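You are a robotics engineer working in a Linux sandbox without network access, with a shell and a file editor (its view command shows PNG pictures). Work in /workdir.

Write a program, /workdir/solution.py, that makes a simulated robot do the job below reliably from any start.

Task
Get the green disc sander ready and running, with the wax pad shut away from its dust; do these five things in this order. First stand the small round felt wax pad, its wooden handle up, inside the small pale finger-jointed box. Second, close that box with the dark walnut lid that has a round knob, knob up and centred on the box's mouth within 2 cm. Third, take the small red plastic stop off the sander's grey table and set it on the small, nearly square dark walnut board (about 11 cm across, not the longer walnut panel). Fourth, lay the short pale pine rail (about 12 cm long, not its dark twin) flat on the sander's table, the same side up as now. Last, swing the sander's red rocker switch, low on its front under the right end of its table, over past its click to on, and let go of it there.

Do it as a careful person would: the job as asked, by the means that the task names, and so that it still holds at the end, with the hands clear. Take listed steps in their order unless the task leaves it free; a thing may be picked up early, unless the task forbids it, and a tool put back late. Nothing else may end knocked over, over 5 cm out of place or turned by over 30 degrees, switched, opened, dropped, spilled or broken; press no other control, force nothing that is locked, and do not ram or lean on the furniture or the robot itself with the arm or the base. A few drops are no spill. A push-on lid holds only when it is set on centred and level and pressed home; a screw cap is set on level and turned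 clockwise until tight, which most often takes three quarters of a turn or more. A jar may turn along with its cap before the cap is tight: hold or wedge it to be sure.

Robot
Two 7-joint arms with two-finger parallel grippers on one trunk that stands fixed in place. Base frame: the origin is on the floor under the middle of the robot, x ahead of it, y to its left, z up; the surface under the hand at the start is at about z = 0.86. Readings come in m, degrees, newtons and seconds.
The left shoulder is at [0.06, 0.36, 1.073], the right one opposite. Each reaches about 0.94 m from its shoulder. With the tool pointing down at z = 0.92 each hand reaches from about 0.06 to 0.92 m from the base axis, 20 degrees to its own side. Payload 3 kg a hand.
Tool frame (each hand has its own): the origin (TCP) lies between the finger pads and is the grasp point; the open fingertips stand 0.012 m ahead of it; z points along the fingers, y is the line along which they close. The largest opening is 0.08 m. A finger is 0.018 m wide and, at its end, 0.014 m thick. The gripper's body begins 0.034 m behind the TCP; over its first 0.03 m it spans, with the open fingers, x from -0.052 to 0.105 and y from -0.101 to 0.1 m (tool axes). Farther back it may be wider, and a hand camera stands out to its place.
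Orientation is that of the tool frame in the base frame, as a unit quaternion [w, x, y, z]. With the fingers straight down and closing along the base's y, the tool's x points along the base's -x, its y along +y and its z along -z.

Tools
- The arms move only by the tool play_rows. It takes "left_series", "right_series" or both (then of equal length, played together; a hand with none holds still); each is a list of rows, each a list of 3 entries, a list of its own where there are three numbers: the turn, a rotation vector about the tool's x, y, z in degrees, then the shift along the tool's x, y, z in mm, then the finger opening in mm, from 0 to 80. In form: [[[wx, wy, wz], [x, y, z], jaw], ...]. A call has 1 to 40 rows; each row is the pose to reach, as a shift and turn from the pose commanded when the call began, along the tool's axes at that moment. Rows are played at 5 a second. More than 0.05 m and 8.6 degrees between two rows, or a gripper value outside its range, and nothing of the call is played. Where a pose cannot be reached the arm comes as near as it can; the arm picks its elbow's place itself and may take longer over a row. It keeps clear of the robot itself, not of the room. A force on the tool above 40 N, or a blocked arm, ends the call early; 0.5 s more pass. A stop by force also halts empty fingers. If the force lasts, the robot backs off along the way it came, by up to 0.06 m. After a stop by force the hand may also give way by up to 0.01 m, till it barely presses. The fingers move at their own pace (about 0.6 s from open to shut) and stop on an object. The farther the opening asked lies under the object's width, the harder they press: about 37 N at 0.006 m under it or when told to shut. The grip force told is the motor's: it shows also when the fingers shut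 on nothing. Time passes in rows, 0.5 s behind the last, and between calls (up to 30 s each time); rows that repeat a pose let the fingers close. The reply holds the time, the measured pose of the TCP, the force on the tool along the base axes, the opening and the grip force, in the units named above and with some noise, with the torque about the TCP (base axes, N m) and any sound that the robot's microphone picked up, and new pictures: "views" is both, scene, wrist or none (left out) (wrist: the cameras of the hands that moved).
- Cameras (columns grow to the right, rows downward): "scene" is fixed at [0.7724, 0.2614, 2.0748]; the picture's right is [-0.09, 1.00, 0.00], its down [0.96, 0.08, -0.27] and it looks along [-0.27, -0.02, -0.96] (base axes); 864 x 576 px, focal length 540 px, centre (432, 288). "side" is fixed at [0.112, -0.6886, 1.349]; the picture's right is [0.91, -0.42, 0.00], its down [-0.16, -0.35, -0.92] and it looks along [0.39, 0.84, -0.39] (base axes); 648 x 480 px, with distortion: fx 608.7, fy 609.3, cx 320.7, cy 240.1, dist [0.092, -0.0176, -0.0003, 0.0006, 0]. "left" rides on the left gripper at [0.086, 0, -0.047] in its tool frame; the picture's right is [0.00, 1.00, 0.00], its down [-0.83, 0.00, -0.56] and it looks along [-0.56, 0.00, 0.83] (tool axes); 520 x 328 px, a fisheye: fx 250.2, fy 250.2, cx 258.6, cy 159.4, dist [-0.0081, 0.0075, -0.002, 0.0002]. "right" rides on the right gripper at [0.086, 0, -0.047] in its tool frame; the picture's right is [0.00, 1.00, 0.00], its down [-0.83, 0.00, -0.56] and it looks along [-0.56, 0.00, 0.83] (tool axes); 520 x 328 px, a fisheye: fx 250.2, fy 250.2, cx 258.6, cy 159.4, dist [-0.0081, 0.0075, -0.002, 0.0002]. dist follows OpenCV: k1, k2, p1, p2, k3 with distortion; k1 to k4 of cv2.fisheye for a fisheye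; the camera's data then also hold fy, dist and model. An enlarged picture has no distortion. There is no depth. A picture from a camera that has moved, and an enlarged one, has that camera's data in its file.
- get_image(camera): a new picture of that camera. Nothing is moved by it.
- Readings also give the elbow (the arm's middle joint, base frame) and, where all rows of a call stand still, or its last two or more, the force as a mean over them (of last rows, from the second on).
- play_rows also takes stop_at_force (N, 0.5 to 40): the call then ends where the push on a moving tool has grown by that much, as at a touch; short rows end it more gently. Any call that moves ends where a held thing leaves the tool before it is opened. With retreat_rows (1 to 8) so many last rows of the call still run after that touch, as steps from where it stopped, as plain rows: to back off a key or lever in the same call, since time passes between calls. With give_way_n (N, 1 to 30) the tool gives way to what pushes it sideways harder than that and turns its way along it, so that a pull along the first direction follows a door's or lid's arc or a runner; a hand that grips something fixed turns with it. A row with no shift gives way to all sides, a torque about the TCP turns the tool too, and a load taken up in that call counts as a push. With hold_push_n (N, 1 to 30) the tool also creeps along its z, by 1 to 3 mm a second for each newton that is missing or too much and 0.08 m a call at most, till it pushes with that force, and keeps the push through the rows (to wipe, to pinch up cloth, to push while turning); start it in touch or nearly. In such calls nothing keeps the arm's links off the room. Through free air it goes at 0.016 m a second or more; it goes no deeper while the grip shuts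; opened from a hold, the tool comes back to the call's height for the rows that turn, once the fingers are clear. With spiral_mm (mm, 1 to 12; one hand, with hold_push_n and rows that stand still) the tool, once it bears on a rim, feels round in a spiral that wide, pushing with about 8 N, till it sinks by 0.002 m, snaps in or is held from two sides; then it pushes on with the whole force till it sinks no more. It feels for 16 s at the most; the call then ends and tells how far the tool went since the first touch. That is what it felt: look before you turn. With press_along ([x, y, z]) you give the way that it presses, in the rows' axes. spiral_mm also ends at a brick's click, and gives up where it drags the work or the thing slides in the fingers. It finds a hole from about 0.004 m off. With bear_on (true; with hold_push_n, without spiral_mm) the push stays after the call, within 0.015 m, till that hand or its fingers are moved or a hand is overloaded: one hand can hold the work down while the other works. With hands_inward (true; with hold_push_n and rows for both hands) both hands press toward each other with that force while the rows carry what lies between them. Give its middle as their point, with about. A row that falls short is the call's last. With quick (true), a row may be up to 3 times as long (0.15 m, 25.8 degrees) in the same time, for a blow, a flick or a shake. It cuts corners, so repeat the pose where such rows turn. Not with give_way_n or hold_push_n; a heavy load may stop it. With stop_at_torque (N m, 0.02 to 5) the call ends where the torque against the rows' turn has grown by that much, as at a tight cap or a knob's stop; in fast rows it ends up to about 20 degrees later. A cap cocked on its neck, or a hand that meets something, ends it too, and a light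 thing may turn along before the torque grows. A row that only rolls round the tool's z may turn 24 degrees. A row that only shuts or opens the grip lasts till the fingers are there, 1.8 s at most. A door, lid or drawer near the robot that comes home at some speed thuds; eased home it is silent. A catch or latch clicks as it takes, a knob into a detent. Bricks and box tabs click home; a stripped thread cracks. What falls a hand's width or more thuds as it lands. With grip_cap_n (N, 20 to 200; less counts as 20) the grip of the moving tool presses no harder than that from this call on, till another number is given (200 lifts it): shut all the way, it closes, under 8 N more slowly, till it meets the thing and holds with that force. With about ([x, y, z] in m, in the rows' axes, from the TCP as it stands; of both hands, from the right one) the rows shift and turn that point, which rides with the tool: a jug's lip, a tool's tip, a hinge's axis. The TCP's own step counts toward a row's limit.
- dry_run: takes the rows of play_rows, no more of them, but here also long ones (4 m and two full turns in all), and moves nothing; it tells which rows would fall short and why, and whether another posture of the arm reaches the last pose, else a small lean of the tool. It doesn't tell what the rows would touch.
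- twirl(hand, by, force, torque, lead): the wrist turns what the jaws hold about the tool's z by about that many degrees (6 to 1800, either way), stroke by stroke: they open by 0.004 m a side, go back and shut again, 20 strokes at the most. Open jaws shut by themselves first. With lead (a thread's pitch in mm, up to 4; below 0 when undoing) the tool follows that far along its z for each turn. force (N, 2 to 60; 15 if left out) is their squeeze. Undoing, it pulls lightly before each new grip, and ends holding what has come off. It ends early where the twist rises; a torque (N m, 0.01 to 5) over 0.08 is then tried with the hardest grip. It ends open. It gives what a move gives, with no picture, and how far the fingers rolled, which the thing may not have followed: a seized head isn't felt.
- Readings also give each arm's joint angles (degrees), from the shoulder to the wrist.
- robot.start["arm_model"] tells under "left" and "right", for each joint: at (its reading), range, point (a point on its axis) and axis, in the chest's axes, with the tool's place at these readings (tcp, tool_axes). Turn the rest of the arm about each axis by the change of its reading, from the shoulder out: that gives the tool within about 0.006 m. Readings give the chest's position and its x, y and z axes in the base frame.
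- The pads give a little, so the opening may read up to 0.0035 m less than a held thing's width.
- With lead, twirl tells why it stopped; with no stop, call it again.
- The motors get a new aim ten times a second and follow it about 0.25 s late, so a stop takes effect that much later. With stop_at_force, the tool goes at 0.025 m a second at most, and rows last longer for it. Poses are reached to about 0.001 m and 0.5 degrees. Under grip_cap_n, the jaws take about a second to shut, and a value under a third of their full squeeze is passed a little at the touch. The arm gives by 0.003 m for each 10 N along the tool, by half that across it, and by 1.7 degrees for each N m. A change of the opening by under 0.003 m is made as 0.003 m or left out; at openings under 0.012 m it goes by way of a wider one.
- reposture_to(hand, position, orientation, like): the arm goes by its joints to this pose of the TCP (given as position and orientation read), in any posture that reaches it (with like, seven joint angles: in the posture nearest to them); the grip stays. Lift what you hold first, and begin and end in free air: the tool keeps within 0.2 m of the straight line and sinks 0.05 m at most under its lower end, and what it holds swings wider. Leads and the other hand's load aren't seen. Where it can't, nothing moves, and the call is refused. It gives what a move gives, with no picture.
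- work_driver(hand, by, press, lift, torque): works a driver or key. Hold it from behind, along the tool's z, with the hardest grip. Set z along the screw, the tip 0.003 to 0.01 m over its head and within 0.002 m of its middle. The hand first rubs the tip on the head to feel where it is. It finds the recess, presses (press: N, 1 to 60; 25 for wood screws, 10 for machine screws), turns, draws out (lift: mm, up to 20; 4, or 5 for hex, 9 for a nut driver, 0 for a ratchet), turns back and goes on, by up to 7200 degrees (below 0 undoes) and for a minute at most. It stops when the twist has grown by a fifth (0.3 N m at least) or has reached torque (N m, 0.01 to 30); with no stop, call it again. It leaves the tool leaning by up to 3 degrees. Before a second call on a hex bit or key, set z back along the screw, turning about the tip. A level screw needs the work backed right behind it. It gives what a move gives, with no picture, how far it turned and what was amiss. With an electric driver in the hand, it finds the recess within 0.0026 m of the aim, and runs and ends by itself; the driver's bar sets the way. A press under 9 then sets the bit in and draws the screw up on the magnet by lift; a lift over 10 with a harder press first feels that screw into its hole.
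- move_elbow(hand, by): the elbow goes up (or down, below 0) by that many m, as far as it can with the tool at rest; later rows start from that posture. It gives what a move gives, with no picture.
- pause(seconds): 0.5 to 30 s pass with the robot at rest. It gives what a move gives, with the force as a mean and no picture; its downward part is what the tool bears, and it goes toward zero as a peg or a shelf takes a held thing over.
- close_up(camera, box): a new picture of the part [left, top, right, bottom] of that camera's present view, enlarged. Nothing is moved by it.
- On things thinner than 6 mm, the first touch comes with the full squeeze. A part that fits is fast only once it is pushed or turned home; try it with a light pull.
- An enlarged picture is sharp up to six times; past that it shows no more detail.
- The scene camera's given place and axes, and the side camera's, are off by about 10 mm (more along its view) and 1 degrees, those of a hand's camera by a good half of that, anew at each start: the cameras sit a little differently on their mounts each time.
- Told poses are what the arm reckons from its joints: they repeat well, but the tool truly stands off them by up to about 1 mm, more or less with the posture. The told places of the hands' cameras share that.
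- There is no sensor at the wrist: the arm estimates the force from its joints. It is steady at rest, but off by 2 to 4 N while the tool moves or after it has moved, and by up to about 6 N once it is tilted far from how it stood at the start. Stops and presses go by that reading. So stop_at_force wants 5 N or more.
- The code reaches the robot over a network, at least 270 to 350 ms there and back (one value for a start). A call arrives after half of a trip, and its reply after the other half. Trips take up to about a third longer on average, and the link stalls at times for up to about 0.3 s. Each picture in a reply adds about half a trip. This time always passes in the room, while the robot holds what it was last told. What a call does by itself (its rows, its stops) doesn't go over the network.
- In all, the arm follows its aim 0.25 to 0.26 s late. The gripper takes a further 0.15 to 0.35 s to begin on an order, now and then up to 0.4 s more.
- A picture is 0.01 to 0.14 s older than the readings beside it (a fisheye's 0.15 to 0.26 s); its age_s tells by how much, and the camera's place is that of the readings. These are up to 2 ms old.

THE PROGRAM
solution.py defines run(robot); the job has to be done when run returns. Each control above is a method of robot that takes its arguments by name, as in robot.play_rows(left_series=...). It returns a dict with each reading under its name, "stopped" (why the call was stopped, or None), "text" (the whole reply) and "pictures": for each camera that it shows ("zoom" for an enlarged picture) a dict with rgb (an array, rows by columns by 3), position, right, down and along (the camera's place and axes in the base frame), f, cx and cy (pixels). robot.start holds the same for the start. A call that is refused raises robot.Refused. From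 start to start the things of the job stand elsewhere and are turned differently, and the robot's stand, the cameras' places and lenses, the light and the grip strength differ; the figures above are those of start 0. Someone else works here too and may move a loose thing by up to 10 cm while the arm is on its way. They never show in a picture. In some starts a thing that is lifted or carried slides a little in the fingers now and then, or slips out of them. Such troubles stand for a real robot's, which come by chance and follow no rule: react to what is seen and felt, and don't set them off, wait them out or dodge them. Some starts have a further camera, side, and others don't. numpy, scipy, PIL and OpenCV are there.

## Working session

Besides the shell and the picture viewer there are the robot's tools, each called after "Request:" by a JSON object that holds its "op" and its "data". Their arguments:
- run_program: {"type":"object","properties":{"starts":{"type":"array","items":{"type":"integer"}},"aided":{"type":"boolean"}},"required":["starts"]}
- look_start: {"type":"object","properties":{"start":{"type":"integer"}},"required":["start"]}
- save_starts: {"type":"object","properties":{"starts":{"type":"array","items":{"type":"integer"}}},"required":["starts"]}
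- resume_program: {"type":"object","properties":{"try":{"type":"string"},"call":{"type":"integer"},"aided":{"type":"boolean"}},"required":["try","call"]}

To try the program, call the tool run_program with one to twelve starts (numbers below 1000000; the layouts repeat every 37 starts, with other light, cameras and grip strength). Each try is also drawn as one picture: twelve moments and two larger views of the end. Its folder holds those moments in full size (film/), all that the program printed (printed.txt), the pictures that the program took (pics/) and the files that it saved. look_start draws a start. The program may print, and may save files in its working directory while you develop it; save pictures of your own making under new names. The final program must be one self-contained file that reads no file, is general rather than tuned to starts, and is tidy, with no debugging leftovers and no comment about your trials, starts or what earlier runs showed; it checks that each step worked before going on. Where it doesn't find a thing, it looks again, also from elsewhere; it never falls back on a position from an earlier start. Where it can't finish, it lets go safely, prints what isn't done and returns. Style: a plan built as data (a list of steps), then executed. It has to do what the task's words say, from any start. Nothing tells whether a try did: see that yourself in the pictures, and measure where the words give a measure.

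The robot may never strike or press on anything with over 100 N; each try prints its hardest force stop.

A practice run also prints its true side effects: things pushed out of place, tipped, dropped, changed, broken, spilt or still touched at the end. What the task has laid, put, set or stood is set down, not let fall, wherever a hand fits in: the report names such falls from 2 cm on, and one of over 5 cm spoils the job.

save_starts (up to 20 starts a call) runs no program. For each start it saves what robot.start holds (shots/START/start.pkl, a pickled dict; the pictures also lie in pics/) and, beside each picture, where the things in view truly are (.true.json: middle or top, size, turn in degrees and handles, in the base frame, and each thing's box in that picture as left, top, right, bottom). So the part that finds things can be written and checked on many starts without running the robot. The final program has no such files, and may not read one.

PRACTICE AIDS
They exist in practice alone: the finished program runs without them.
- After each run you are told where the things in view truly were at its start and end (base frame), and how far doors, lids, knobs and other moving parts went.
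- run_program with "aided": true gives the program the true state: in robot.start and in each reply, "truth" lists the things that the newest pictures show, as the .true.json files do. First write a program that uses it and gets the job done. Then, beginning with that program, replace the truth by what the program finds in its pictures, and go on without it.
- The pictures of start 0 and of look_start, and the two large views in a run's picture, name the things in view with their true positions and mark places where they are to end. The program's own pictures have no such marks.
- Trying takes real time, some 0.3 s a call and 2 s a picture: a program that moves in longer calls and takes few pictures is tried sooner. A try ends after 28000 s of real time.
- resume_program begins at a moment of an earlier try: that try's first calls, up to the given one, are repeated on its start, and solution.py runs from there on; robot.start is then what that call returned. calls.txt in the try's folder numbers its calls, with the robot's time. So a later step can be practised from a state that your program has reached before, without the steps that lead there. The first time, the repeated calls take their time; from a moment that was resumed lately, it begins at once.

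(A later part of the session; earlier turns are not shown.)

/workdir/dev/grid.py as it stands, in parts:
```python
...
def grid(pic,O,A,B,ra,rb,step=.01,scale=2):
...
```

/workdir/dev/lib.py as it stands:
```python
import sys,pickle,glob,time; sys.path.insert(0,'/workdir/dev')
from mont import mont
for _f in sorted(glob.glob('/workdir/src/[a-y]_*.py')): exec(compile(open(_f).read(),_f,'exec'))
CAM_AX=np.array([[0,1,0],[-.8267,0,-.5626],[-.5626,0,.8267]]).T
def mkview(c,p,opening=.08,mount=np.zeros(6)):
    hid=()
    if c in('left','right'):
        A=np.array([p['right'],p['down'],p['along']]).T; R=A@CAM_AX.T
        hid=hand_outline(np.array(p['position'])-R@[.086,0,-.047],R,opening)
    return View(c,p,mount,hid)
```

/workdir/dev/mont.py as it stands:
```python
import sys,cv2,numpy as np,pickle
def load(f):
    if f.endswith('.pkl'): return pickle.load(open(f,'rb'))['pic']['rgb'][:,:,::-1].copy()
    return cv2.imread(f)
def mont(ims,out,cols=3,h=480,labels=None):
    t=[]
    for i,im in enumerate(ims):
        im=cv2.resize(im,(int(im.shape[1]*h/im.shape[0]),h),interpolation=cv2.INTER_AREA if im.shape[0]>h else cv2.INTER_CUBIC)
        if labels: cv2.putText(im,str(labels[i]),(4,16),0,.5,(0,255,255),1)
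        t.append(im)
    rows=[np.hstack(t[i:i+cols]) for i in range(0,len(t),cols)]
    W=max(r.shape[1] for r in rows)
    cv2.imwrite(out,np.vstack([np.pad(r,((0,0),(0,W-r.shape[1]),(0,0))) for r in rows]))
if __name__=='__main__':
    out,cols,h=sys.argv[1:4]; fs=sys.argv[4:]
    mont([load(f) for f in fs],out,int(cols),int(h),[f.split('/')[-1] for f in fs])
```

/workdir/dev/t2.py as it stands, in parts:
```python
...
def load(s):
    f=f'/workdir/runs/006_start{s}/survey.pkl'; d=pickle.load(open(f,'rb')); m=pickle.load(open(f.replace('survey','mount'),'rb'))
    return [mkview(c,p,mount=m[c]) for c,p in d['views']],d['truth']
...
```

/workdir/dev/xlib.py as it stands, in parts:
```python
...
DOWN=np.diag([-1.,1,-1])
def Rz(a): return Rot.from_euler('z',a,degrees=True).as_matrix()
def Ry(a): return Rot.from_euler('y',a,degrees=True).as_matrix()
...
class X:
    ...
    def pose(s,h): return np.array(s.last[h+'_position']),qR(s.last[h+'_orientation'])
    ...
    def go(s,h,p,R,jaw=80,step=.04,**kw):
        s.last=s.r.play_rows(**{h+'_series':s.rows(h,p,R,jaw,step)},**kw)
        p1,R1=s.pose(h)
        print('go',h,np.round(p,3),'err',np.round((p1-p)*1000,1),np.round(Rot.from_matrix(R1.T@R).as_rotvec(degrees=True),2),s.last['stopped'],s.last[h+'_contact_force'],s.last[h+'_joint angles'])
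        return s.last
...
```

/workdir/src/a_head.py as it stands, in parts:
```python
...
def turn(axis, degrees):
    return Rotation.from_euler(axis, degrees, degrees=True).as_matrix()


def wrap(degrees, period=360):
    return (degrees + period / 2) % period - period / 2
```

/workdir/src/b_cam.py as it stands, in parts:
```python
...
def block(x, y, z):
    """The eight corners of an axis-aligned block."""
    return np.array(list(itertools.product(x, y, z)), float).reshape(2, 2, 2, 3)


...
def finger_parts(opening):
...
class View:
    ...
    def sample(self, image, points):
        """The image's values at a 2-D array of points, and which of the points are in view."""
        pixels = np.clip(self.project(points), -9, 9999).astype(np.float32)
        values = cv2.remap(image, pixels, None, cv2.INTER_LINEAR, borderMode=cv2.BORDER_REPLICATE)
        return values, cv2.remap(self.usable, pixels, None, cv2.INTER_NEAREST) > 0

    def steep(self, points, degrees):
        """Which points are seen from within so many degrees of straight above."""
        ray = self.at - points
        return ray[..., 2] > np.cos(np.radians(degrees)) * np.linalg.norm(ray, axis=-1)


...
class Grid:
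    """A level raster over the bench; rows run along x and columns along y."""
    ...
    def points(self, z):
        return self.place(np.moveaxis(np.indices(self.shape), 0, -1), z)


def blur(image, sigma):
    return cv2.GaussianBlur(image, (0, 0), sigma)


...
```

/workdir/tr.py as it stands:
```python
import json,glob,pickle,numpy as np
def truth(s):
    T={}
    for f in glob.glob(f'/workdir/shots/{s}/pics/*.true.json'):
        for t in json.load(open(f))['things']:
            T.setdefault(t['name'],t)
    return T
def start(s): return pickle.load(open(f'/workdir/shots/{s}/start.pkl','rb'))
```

View /workdir/pics/a.png

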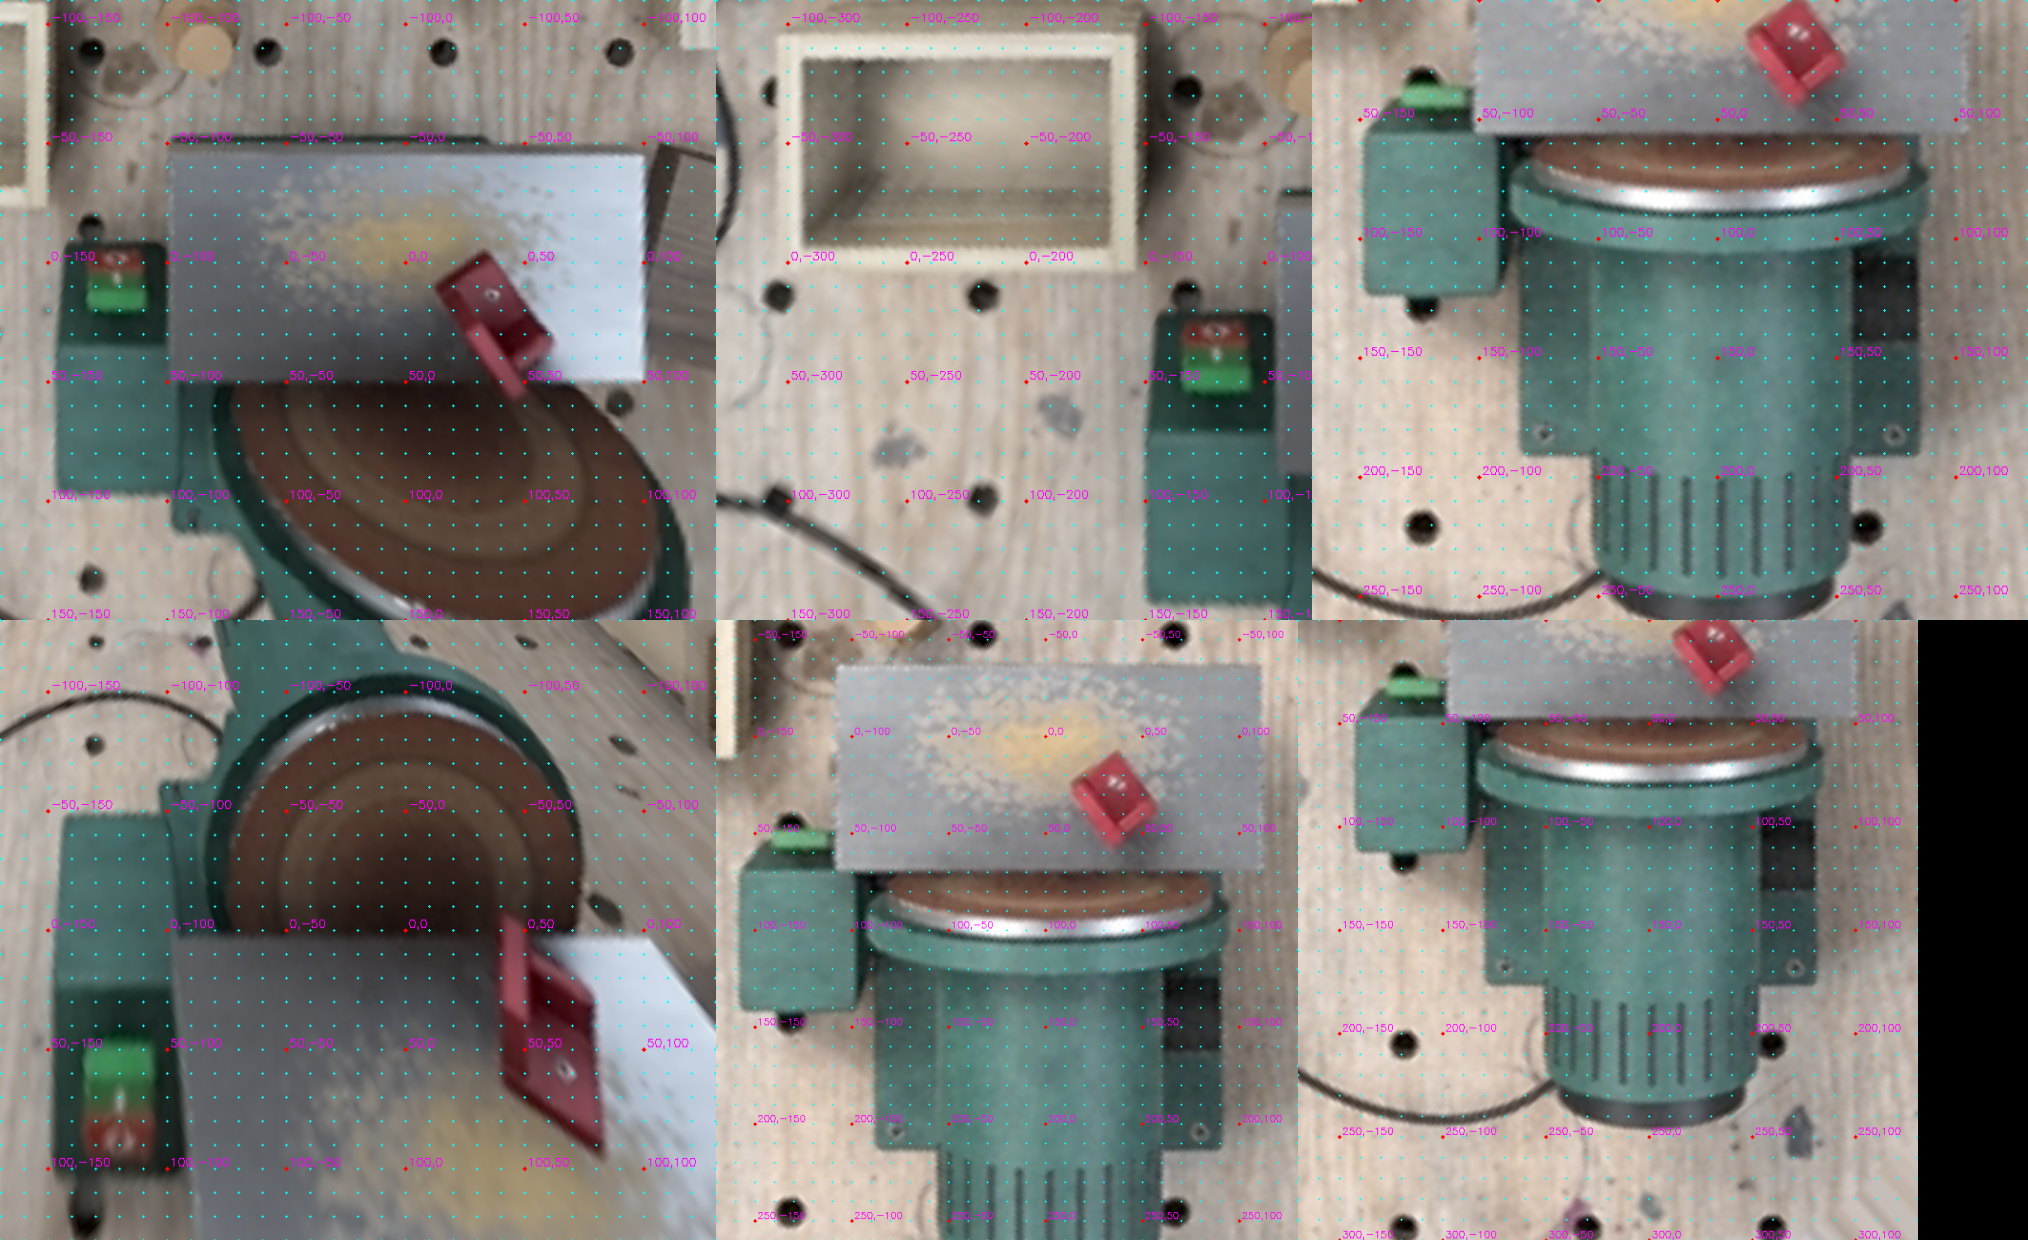

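```bash
cd /workdir; cat > dev/t3.py <<'E'
exec(open('/workdir/dev/t2.py').read().split("if __name__")[0])
def sweep(views,grid,levels):
    logs=[np.log(blur(v.rgb.astype(np.float32),.6)+20) for v in views]
    best=np.full(grid.shape,9.,np.float32); H=np.zeros(grid.shape,np.float32); vol=[]
    for z in levels:
        P=grid.points(z); F=[]
        for v,l in zip(views,logs):
            im,seen=v.sample(l,P); seen&=v.steep(P,55)
            g=im.mean(2); g=blur(g,.6)-blur(g,2.5)
            F.append((g/np.sqrt(blur(g*g,2.)+.008**2),seen.astype(np.float32)))
        n=sum(s for g,s in F); t=sum(g*s for g,s in F); q=sum(g*g*s for g,s in F)
        pairs=n*(n-1); c=blur(t*t-q,1.5)/(blur(pairs,1.5)+1)
        vol.append(c)
    vol=np.array(vol); return vol
ims=[]
for s in (3,14,25):
    V,T=load(s); S=np.array(T['sander table']['top']); g=Grid(S+[-.55,-.55,0],S+[.3,.5,0],.002)
    lv=BENCH+np.r_[0:.07:.004,.07:.22:.01]
    t=time.time(); vol=sweep(V,g,lv); print(time.time()-t)
    vol[0]+=.05
    H=lv[vol.argmax(0)]-BENCH; c=vol.max(0)
    im=cv2.applyColorMap(np.clip(H/.12*255,0,255).astype(np.uint8),cv2.COLORMAP_TURBO); im[c<.25]=255
    ims+=[im,V[8].sample(V[8].rgb,g.points(BENCH))[0][:,:,::-1].copy()]
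mont(ims[::2]+ims[1::2],'/workdir/pics/a.png',3,520)
E
python3 dev/t3.py
```

```text
4.567332744598389
4.472257614135742
4.477411508560181
```

View /workdir/pics/a.png

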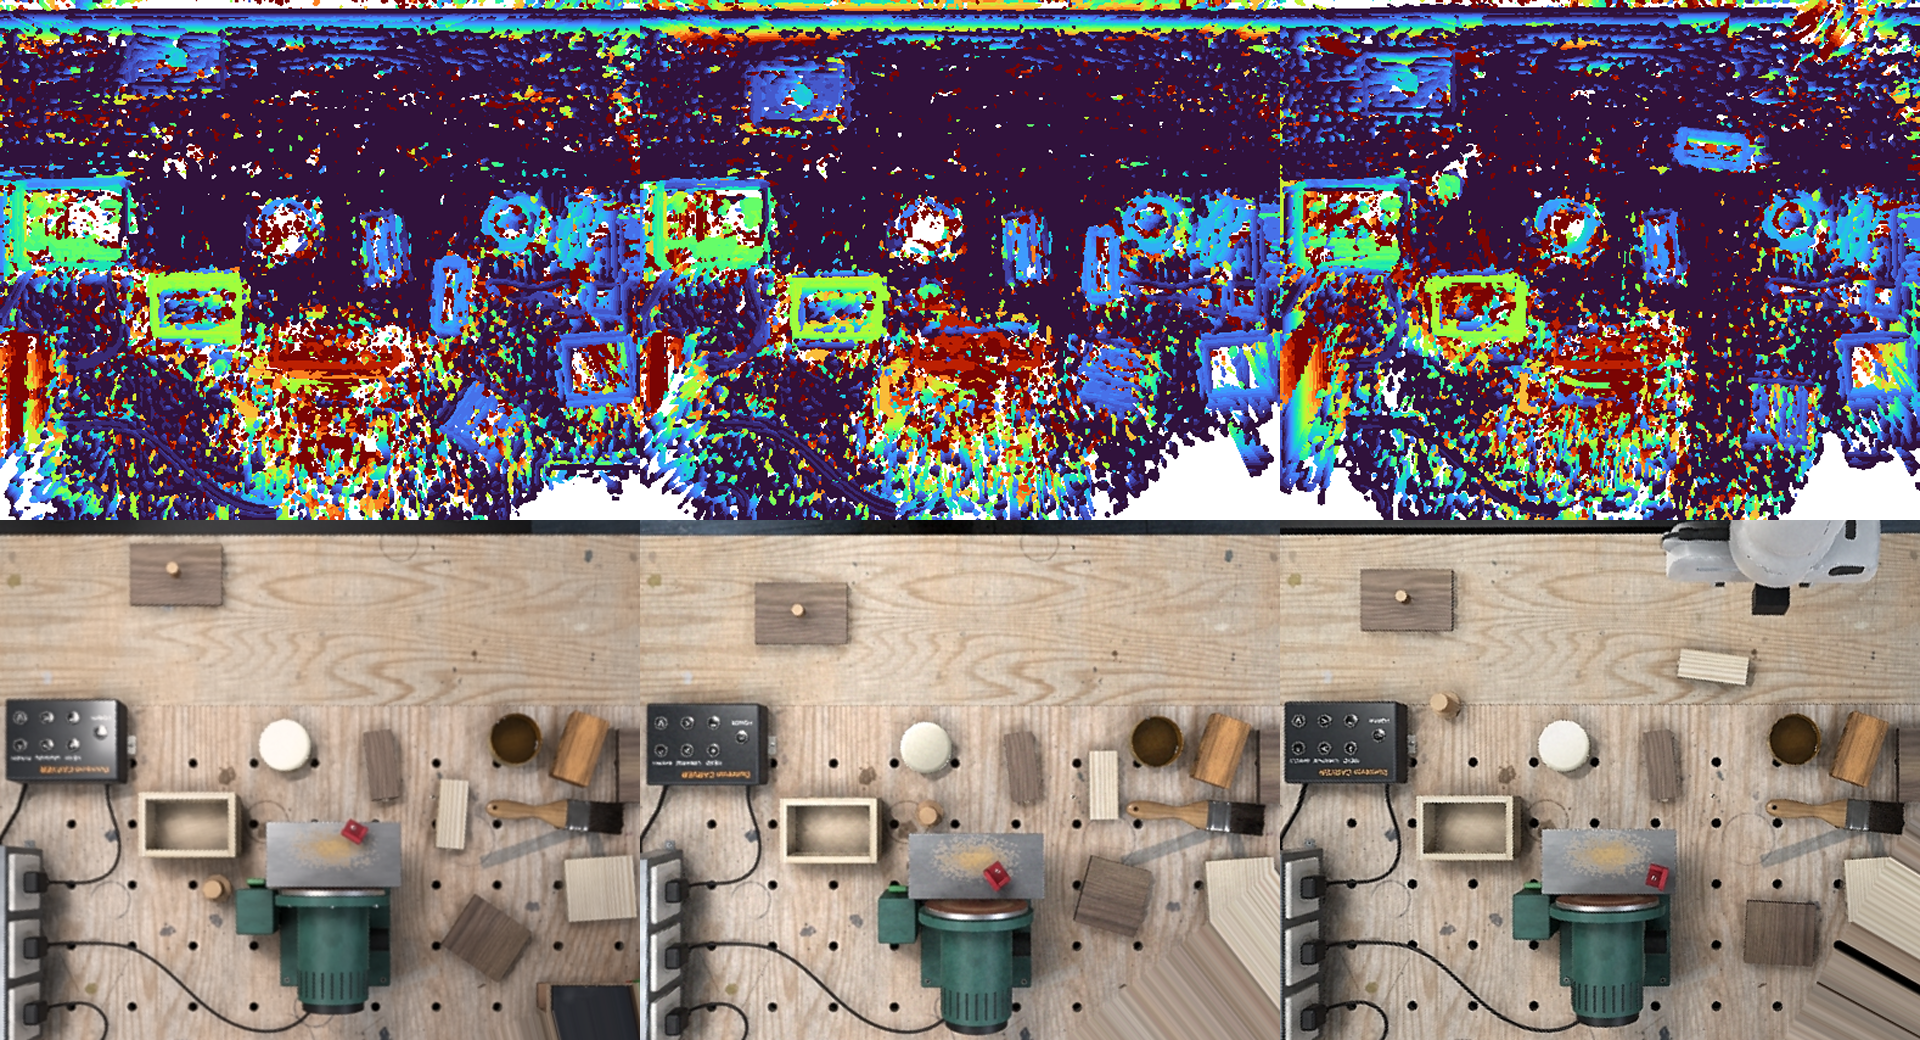

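```bash
cd /workdir; cat > src/c_world.py <<'E'

# ---------------------------------------------------------------- the things

@dataclass(frozen=True, eq=False)
class Pose:
    at: np.ndarray
    axes: np.ndarray = field(default_factory=lambda: np.eye(3))

    def __matmul__(self, other):
        return Pose(self.place(other.at), self.axes @ other.axes)

    def place(self, points):
        return np.asarray(points) @ self.axes.T + self.at

    def local(self, points):
        return (points - self.at) @ self.axes

    def inverse(self):
        return Pose(-self.at @ self.axes, self.axes.T)

    def shifted(self, by):
        return Pose(self.at + by, self.axes)

    @property
    def yaw(self):
        return np.degrees(np.arctan2(self.axes[1, 0], self.axes[0, 0]))

    @property
    def tilt(self):
        return np.degrees(np.arccos(np.clip(self.axes[2, 2], -1, 1)))


def level(x, y, z, yaw=0.0):
    return Pose(np.array([x, y, z], float), turn("z", yaw))


@dataclass(frozen=True, eq=False)
class Solid:
    """A block, or a cylinder about its own z, with these half sizes."""
    pose: Pose
    half: np.ndarray
    round: bool = False

    def moved(self, pose):
        return replace(self, pose=pose @ self.pose)

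    def distance(self, points):
        x, y, z = np.moveaxis(np.abs(self.pose.local(points)), -1, 0)
        gaps = [np.hypot(x, y) - self.half[0]] if self.round else [x - self.half[0], y - self.half[1]]
        gaps.append(z - self.half[2])
        return np.sqrt(sum(np.maximum(gap, 0) ** 2 for gap in gaps)) + np.minimum(np.maximum.reduce(gaps), 0)

    def skin(self):
        points = skin(block(*[(-h, h) for h in self.half]))
        if self.round:
            flat = points[:, :2]
            flat *= (np.abs(flat).max(1) / (np.linalg.norm(flat, axis=1) + 1e-9))[:, None]
        return self.pose.place(points)


def cuboid(x, y, z):
    ends = np.array([x, y, z]) / 1000
    return Solid(Pose(ends.mean(1)), (ends[:, 1] - ends[:, 0]) / 2)


def upright_drum(radius, z):
    return replace(cuboid((-radius, radius), (-radius, radius), z), round=True)


def level_drum(radius, x, z):
    """A cylinder whose axis runs along x at the height z."""
    return upright_drum(radius, x).moved(Pose(np.array([0, 0, z / 1000]), turn("y", 90)))


# Shapes in mm. The loose things stand on their origin; the sander's origin is the middle of
# its table, with x pointing at the disc.
SHAPES = {
    "pad": [upright_drum(14, (16, 50)), upright_drum(23, (0, 16))],
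    "lid": [cuboid((-75, 75), (-50, 50), (4, 12)), upright_drum(9, (12, 34)),
            cuboid((-63, 63), (-38, 38), (0, 4))],
    "box": [cuboid((-75, 75), (40, 50), (0, 60)), cuboid((-75, 75), (-50, -40), (0, 60)),
            cuboid((65, 75), (-50, 50), (0, 60)), cuboid((-75, -65), (-50, 50), (0, 60)),
            cuboid((-65, 65), (-40, 40), (0, 5))],
    "stop": [cuboid((-16, 16), (-14, 14), (0, 7)), cuboid((-16, 16), (7, 14), (7, 30)),
             cuboid((-16, -9), (-14, 7), (7, 21))],
    "rail": [cuboid((-55, 55), (-22.5, 22.5), (0, 22))],
    "board": [cuboid((-50, 50), (-55, 55), (0, 16))],
    "sander": [cuboid((-48, 48), (-100, 100), (-10, 0)),
               level_drum(75, (52, 64), 15), level_drum(84, (64, 78), 15), level_drum(53, (78, 235), 15),
               cuboid((52, 122), (-149, -93), (-110, -30)), cuboid((8, 200), (-76, 76), (-100, -10)),
               cuboid((-22, 205), (-91, 91), (-110, -100))],
}
SKINS = {name: np.concatenate([solid.skin() for solid in shape]) for name, shape in SHAPES.items()}
TABLE_HEIGHT = 0.11
BENCH_TOP = Solid(level(0.9, 0, BENCH - 0.05), np.array([0.75, 2.0, 0.05]))


def solids_of(things, but=()):
    return [solid.moved(pose) for name, pose in things.items() if name not in but for solid in SHAPES[name]]


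def clearance(points, solids, most=0.05):
    """How far the points keep from the solids, counted up to `most`."""
    low, high = points.min(0), points.max(0)
    middle, radius = (low + high) / 2, np.linalg.norm(high - low) / 2
    for solid in solids:
        if solid.distance(middle) < radius + most:
            most = min(most, solid.distance(points).min())
    return most

E
cat > dev/tw.py <<'E'
import sys; sys.path.insert(0,'/workdir')
from tr import truth,start
def things_from_truth(T):
    o={}
    def P(t,dz=0):
        return level(*t['centre'][:2],t['foot_top_z'][0],t['yaw'])
    for k,n in dict(pad='felt wax pad',lid='walnut box lid',stop='red rail stop',board='walnut blank',rail='pegged pine rail').items():
        if n in T: o[k]=P(T[n])
    if 'rail' in o: o['rail']=o['rail']@level(-.002,0,0)
    if 'box mouth' in T: t=T['box mouth']; o['box']=level(*t['top'][:2],BENCH,t['yaw'])
    if 'sander table' in T: t=T['sander table']; o['sander']=level(t['top'][0]+.002,t['top'][1],.97,t['yaw']+90)
    return o
E
cat > dev/t4.py <<'E'
exec(open('/workdir/dev/lib.py').read()); exec(open('/workdir/dev/tw.py').read())
PALM=np.concatenate([skin(p,.007) for p in PALM_PARTS])
def fingers(w): return np.concatenate([skin(p,.005) for p in finger_parts(w)])
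print(len(PALM),len(fingers(.04)))
def tool(at,yaw,lean,roll=0): return Pose(np.array(at,float),turn('z',yaw)@turn('y',lean)@turn('x',roll)@TOOL_DOWN)
def clr(T,w,S): return min(clearance(T.place(PALM),S),clearance(T.place(fingers(w))+[0,0,.008],S))
if __name__=='__main__':
  for s in range(37):
    th=things_from_truth(truth(s)); S=solids_of(th,['stop'])+[BENCH_TOP]; st=th['stop']
    res={}
    for mis in (0,10,20,30,45):
      best=(-1,)
      for k in range(4):
        for sg in ({1,-1} if mis else {1}):
          for lean in range(-50,51,10):
            z=.012*np.cos(np.radians(lean))+.009*abs(np.sin(np.radians(lean)))+.0025
            w=(.028 if k%2==0 else .032)*np.cos(np.radians(mis))+.03*np.sin(np.radians(mis))+.01
            T=tool(st.at+[0,0,z],st.yaw+90*k+sg*mis,lean)
            if T.axes[0,2]<-.2: continue
            c=min(clr(T,w,S),.01)-abs(lean)*1e-5
            if c>best[0]: best=(c,int(wrap(st.yaw+90*k+sg*mis)),lean)
      res[mis]=(round(best[0]*1000),)+best[1:]
      if best[0]>.005: break
    print(s,np.round(th['sander'].local(st.at)[:2]*1000),round(wrap(st.yaw,90)),res)
E
time python3 dev/t4.py
```

```text
3412 516
0 [17. 30.] -13 {0: (10, -13, -40)}
1 [-31.  66.] -11 {0: (10, -11, 0)}
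2 [  5. -41.] -43 {0: (10, 47, -30)}
3 [-33.  31.] -31 {0: (10, -31, 0)}
4 [-19.  83.] 3 {0: (10, 3, 0)}
5 [16.  7.] -6 {0: (10, -6, -40)}
6 [-23.  23.] 20 {0: (10, 20, 0)}
7 [24. 58.] 16 {0: (4, 16, -40), 10: (10, -174, 30)}
8 [-29.  40.] 22 {0: (10, 22, 0)}
9 [-31. -73.] 29 {0: (10, 29, 0)}
10 [ 22. -15.] -24 {0: (2, -24, -40), 10: (6, -14, -40)}
11 [27.  1.] 20 {0: (0, -160, 30), 10: (4, -170, 40), 20: (10, -180, 40)}
12 [20. 72.] -21 {0: (10, -21, -30)}
13 [32. 82.] 33 {0: (2, 123, 30), 10: (6, -47, -30)}
14 [12. 30.] 35 {0: (2, 125, 50), 10: (10, 25, -50)}
15 [16. 36.] 36 {0: (0, 126, 40), 10: (6, 26, -50)}
16 [-21.  53.] 9 {0: (10, 9, 0)}
17 [-8. 80.] 30 {0: (10, -60, 0)}
18 [ 6. 64.] -29 {0: (10, -29, -20)}
19 [17. 10.] -20 {0: (10, -20, -40)}
20 [ 13. -35.] 41 {0: (5, 41, -30)}
21 [ 30. -35.] 30 {0: (-5, -150, 10), 10: (-1, -160, 10), 20: (1, -170, 30), 30: (7, 0, -40)}
22 [-1. 55.] -40 {0: (10, -40, -20)}
23 [22. 83.] 30 {0: (8, -60, -20)}
24 [-25.   8.] -29 {0: (10, -29, 0)}
25 [21. 72.] -15 {0: (10, -15, -30)}
26 [-25. -13.] 0 {0: (10, 0, 0)}
27 [-23.  68.] 43 {0: (10, -47, 0)}
28 [ -3. -53.] 27 {0: (10, 27, -20)}
29 [-1. 87.] 5 {0: (10, 5, 0)}
30 [ 18. -55.] -40 {0: (0, -130, 30), 10: (0, -140, 30), 20: (6, -20, -40)}
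31 [-20. -39.] 28 {0: (10, 28, 0)}
32 [-26.  78.] -35 {0: (10, -35, 0)}
33 [  2. -57.] 11 {0: (10, 11, -20)}
34 [-26. -46.] -25 {0: (10, -25, 0)}
35 [ 7. 26.] 15 {0: (10, 15, -30)}
36 [27. -1.] 0 {0: (10, -180, 40)}
real	0m3.755s
user	0m3.820s
sys	0m0.044s
```

```bash
cd /workdir; cat > dev/e4.py <<'E'
def run(robot):
    x=X(robot)
    def dry(h,poses):
        p0,R0=x.pose(h)
        rows=[[list(map(float,Rot.from_matrix(R0.T@R).as_rotvec(degrees=True))),list(map(float,R0.T@(np.array(p)-p0)*1000)),80] for p,R in poses]
        return robot.dry_run(**{h+'_series':rows})['text']
    x.go('right',[.42,-.58,1.28],DOWN)
    print(dry('left',[([X_,.36,.92],DOWN) for X_ in np.arange(.78,.881,.01)]))
    print(dry('left',[([X_,.36,.9],Ry(-25)@DOWN) for X_ in np.arange(.88,.981,.01)]))
    x.go('left',[.42,.58,1.28],DOWN)
    x.go('right',[.5,-.2,1.1],DOWN)
    for p in ([.319,-.362],[.281,-.313],[.273,-.255],[.25,-.36]):
        for yaw in (0,90,180-1):
          for lean in (0,20):
            R=Rz(yaw)@Ry(lean if yaw<100 else -lean)@DOWN
            print(p,yaw,lean,dry('right',[(p+[1.0],R),(p+[.886],R)]))
    x.go('right',[.33,-.313,1.0],DOWN); print(x.last['right_elbow'])
    x.go('right',[.281,-.313,.92],DOWN); print(x.last['right_elbow'])
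    x.go('right',[.5,-.2,1.1],DOWN); print(x.last['right_elbow'])
    x.go('right',[.42,-.58,1.28],DOWN)
    x.go('left',[.8,.58,1.1],DOWN)
    x.go('left',[.84,.5,.97],DOWN)
    x.go('left',[.85,.5,.97],DOWN)
    x.go('left',[.87,.5,.97],DOWN)
    x.go('left',[.6,.5,1.1],DOWN)
E
cat dev/xlib.py dev/e4.py > solution.py
```

```text
(no output)
```

Request:
{"op": "run_program", "data": {"starts": [20]}}

```text
start 20: the program ran to its end; ended at 44 s after 38 calls; force stops 0; side effects: none; picture: runs/007_start20/film.png
truly, at the start (base frame, m): felt wax pad middle [0.347, -0.03, 0.885], turned 101.0 degrees; finger-jointed box top [0.7, -0.19, 0.865], turned -90.0 degrees; walnut box lid middle [0.281, -0.313, 0.877], turned -90.0 degrees; box mouth top [0.7, -0.19, 0.916], turned -90.0 degrees; red rail stop middle [0.761, 0.005, 0.985], turned -49.0 degrees; walnut blank middle [0.828, 0.334, 0.868], turned -73.0 degrees; pegged pine rail middle [0.442, 0.094, 0.871], turned 109.0 degrees; sander table top [0.746, 0.04, 0.97], turned -90.0 degrees; sander switch middle [0.793, -0.081, 0.908], turned to -11.0 degrees (shut -11.0, open 11.0); carver power button middle [0.555, -0.328, 0.911], slid to -0.0 (shut 0.0, open 0.002); head down button middle [0.532, -0.372, 0.911], slid to -0.0 (shut 0.0, open 0.002); head up button middle [0.575, -0.372, 0.911], slid to -0.0 (shut 0.0, open 0.002); carriage back button middle [0.532, -0.413, 0.911], slid to -0.0 (shut 0.0, open 0.002); carriage forward button middle [0.575, -0.413, 0.911], slid to -0.0 (shut 0.0, open 0.002); gantry return button middle [0.532, -0.454, 0.911], slid to -0.0 (shut 0.0, open 0.002); gantry away button middle [0.575, -0.454, 0.911], slid to -0.0 (shut 0.0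, open 0.002)
truly, at the end (base frame, m): felt wax pad middle [0.347, -0.03, 0.885], turned 101.0 degrees; finger-jointed box top [0.7, -0.19, 0.865], turned -90.0 degrees; walnut box lid middle [0.281, -0.313, 0.877], turned -90.0 degrees; box mouth top [0.7, -0.19, 0.916], turned -90.0 degrees; red rail stop middle [0.761, 0.005, 0.985], turned -49.0 degrees; walnut blank middle [0.828, 0.334, 0.868], turned -73.0 degrees; pegged pine rail middle [0.442, 0.094, 0.871], turned 109.0 degrees; sander table top [0.746, 0.04, 0.97], turned -90.0 degrees; sander switch middle [0.793, -0.081, 0.908], turned to -11.0 degrees (shut -11.0, open 11.0); sanding block middle [0.575, 0.435, 0.875], turned -19.0 degrees; walnut panel middle [0.6, 0.585, 0.868], turned -90.0 degrees; oil brush middle [0.678, 0.4, 0.868], turned 85.0 degrees; oil dish middle [0.56, 0.33, 0.875], turned -82.0 degrees; pine blank middle [0.8, 0.47, 0.868], turned 4.0 degrees; pine lid panel middle [0.605, 0.775, 0.868], turned -90.0 degrees; router switch middle [0.941, 0.5, 0.96], turned to -11.0 degrees (shut -11.0, open 11.0)
truly, parts that move: sander switch turns from -11 (shut) to 11 (open) degrees: -11 at the start, -11 to -11 on the way, -11 at the end; carver power button slides from 0 (shut) to 2 (open) mm: -0 at the start, -0 to -0 on the way, -0 at the end; head down button slides from 0 (shut) to 2 (open) mm: -0 at the start, -0 to -0 on the way, -0 at the end; head up button slides from 0 (shut) to 2 (open) mm: -0 at the start, -0 to -0 on the way, -0 at the end; carriage back button slides from 0 (shut) to 2 (open) mm: -0 at the start, -0 to -0 on the way, -0 at the end; carriage forward button slides from 0 (shut) to 2 (open) mm: -0 at the start, -0 to -0 on the way, -0 at the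 end; gantry return button slides from 0 (shut) to 2 (open) mm: -0 at the start, -0 to -0 on the way, -0 at the end; gantry away button slides from 0 (shut) to 2 (open) mm: -0 at the start, -0 to -0 on the way, -0 at the end
at its end (1 is at the shoulder); short by 0.066 m and 0.0 degrees; another posture of the arm reaches the last pose)
[0.273, -0.255] 179 20 every row is in reach
[0.25, -0.36] 0 0 right hand would fall short: row 1, 2 (row 1: the arm would meet the robot's body; short by 0.027 m and 0.0 degrees; another posture of the arm reaches the last pose)
[0.25, -0.36] 0 20 every row is in reach
[0.25, -0.36] 90 0 right hand would fall short: row 1, 2 (row 1: the arm would meet the robot's body; short by 0.026 m and 8.0 degrees; another posture of the arm reaches the last pose)
[0.25, -0.36] 90 20 right hand would fall short: row 1, 2 (row 1: the arm would meet the robot's body; short by 0.018 m and 5.0 degrees; another posture of the arm reaches the last pose)
[0.25, -0.36] 179 0 right hand would fall short: row 1, 2 (row 1: joint 2, 4 at its end (1 is at the shoulder); short by 0.019 m and 10.0 degrees; another posture of the arm reaches the last pose)
[0.25, -0.36] 179 20 right hand would fall short: row 2 (row 2: the arm would meet the robot's body; short by 0.013 m and 0.0 degrees; no clear posture reaches the last pose from here; it does with the tool turned by [14.0, 0.0, -5.0] degrees about the base axes)
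go right [ 0.33  -0.313  1.   ] err [ 1.4 -0.5 -0.3] [0.11 0.23 0.  ] None [1.2, 2.5, 0.9] [6.1, -48.4, 4.0, 171.1, 3.7, 57.1, 6.8]
[-0.121, -0.3738, 1.344]
go right [ 0.281 -0.313  0.92 ] err [16.9 -0.1 27.9] [-0.11  0.    0.11] None [-0.2, 1.3, 0.0] [-44.4, -95.3, 68.1, 173.8, 68.7, 97.5, -38.6]
[-0.113, -0.0831, 1.0747]
go right [ 0.5 -0.2  1.1] err [0.5 0.1 0.1] [-0.11 -0.11  0.  ] None [0.4, 0.9, 0.0] [-71.8, -66.0, 65.5, 125.2, 56.3, 94.4, -23.6]
[0.045, -0.0761, 1.233]
go right [ 0.42 -0.58  1.28] err [ 0.  -0.5 -2.2] [0.23 0.   0.  ] None [0.8, 0.3, -0.5] [-96.1, -37.4, 43.5, 110.7, 25.1, 97.7, -55.6]
go left [0.8  0.58 1.1 ] err [-1.9 -0.7  0.8] [ 0.11  0.69 -0.11] None [0.3, -0.1, 3.3] [-28.5, 60.6, 46.2, 26.3, -39.7, 99.2, -9.6]
go left [0.84 0.5  0.97] err [-0.6  0.6  0.7] [0.23 0.34 0.11] None [1.3, 0.2, 1.9] [-27.7, 64.0, 44.0, 42.6, -39.2, 83.1, 0.8]
go left [0.85 0.5  0.97] err [-4.   0.7  0. ] [-0.34 -0.11  0.  ] None [1.0, 0.7, 0.9] [-21.6, 70.4, 43.4, 27.8, -40.1, 88.9, -2.9]
go left [0.87 0.5  0.97] err [-23.4  -0.6  -0.6] [-0.34  0.    0.  ] None [0.5, 0.7, 1.2] [-20.6, 71.2, 43.0, 25.8, -40.0, 89.4, -3.3]
go left [0.6 0.5 1.1] err [-0.3 -1.3 -0.6] [-0.23  0.11  0.23] None [1.0, -1.2, 0.2] [-99.6, 15.0, 90.5, 113.2, -16.0, 67.7, -2.7]
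```

```bash
cd /workdir; cut -c1-330 $(ls -d runs/*_start20 | tail -1)/printed.txt | head -28
```

```text
go right [ 0.42 -0.58  1.28] err [-0.5  0.2  0.1] [0.23 0.11 0.  ] None [0.1, 0.3, -1.2] [-6.4, -24.9, -19.0, 111.7, -7.7, 91.9, -24.0]
left hand would fall short: row 10, 11 (row 10: the arm is stretched; short by 0.005 m and 0.0 degrees; no clear posture reaches the last pose from here; it does with the tool turned by [21.0, -21.0, 0.0] degrees about the base axes)
left hand would fall short: row 8, 9, 10, 11 (row 8: the arm is stretched; short by 0.004 m and 0.0 degrees; no clear posture reaches the last pose from here)
go left [0.42 0.58 1.28] err [ 0.2 -0.1 -0.4] [-0.23  0.   -0.11] None [0.0, -0.6, 1.2] [-3.4, -25.2, -21.2, 111.6, -8.7, 92.1, -23.1]
go right [ 0.5 -0.2  1.1] err [-0.4  0.6  0.3] [-0.11  0.   -0.11] None [0.4, 0.0, 0.2] [7.5, -15.2, 11.7, 130.6, 3.2, 64.4, 17.5]
[0.319, -0.362] 0 0 every row is in reach
[0.319, -0.362] 0 20 every row is in reach
[0.319, -0.362] 90 0 every row is in reach
[0.319, -0.362] 90 20 every row is in reach
[0.319, -0.362] 179 0 right hand would fall short: row 2 (row 2: the arm would meet the robot's body; short by 0.049 m and 0.0 degrees; another posture of the arm reaches the last pose)
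[0.319, -0.362] 179 20 every row is in reach
[0.281, -0.313] 0 0 right hand would fall short: row 2 (row 2: joint 2, 4 at its end (1 is at the shoulder); short by 0.086 m and 0.0 degrees; another posture of the arm reaches the last pose)
[0.281, -0.313] 0 20 every row is in reach
[0.281, -0.313] 90 0 right hand would fall short: row 2 (row 2: joint 2, 4 at its end (1 is at the shoulder); short by 0.087 m and 0.0 degrees; another posture of the arm reaches the last pose)
[0.281, -0.313] 90 20 right hand would fall short: row 2 (row 2: the arm would meet the robot's body; short by 0.051 m and 0.0 degrees; no clear posture reaches the last pose from here; it does with the tool turned by [0.0, -14.0, 5.0] degrees about the base axes)
[0.281, -0.313] 179 0 right hand would fall short: row 2 (row 2: joint 2, 4 at its end (1 is at the shoulder); short by 0.087 m and 0.0 degrees; another posture of the arm reaches the last pose)
[0.281, -0.313] 179 20 every row is in reach
[0.273, -0.255] 0 0 right hand would fall short: row 2 (row 2: joint 2, 4 at its end (1 is at the shoulder); short by 0.066 m and 0.0 degrees; another posture of the arm reaches the last pose)
[0.273, -0.255] 0 20 every row is in reach
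[0.273, -0.255] 90 0 right hand would fall short: row 2 (row 2: joint 2, 4 at its end (1 is at the shoulder); short by 0.066 m and 0.0 degrees; another posture of the arm reaches the last pose)
[0.273, -0.255] 90 20 every row is in reach
[0.273, -0.255] 179 0 right hand would fall short: row 2 (row 2: joint 2, 4 at its end (1 is at the shoulder); short by 0.066 m and 0.0 degrees; another posture of the arm reaches the last pose)
[0.273, -0.255] 179 20 every row is in reach
[0.25, -0.36] 0 0 right hand would fall short: row 1, 2 (row 1: the arm would meet the robot's body; short by 0.027 m and 0.0 degrees; another posture of the arm reaches the last pose)
[0.25, -0.36] 0 20 every row is in reach
[0.25, -0.36] 90 0 right hand would fall short: row 1, 2 (row 1: the arm would meet the robot's body; short by 0.026 m and 8.0 degrees; another posture of the arm reaches the last pose)
[0.25, -0.36] 90 20 right hand would fall short: row 1, 2 (row 1: the arm would meet the robot's body; short by 0.018 m and 5.0 degrees; another posture of the arm reaches the last pose)
[0.25, -0.36] 179 0 right hand would fall short: row 1, 2 (row 1: joint 2, 4 at its end (1 is at the shoulder); short by 0.019 m and 10.0 degrees; another posture of the arm reaches the last pose)
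```

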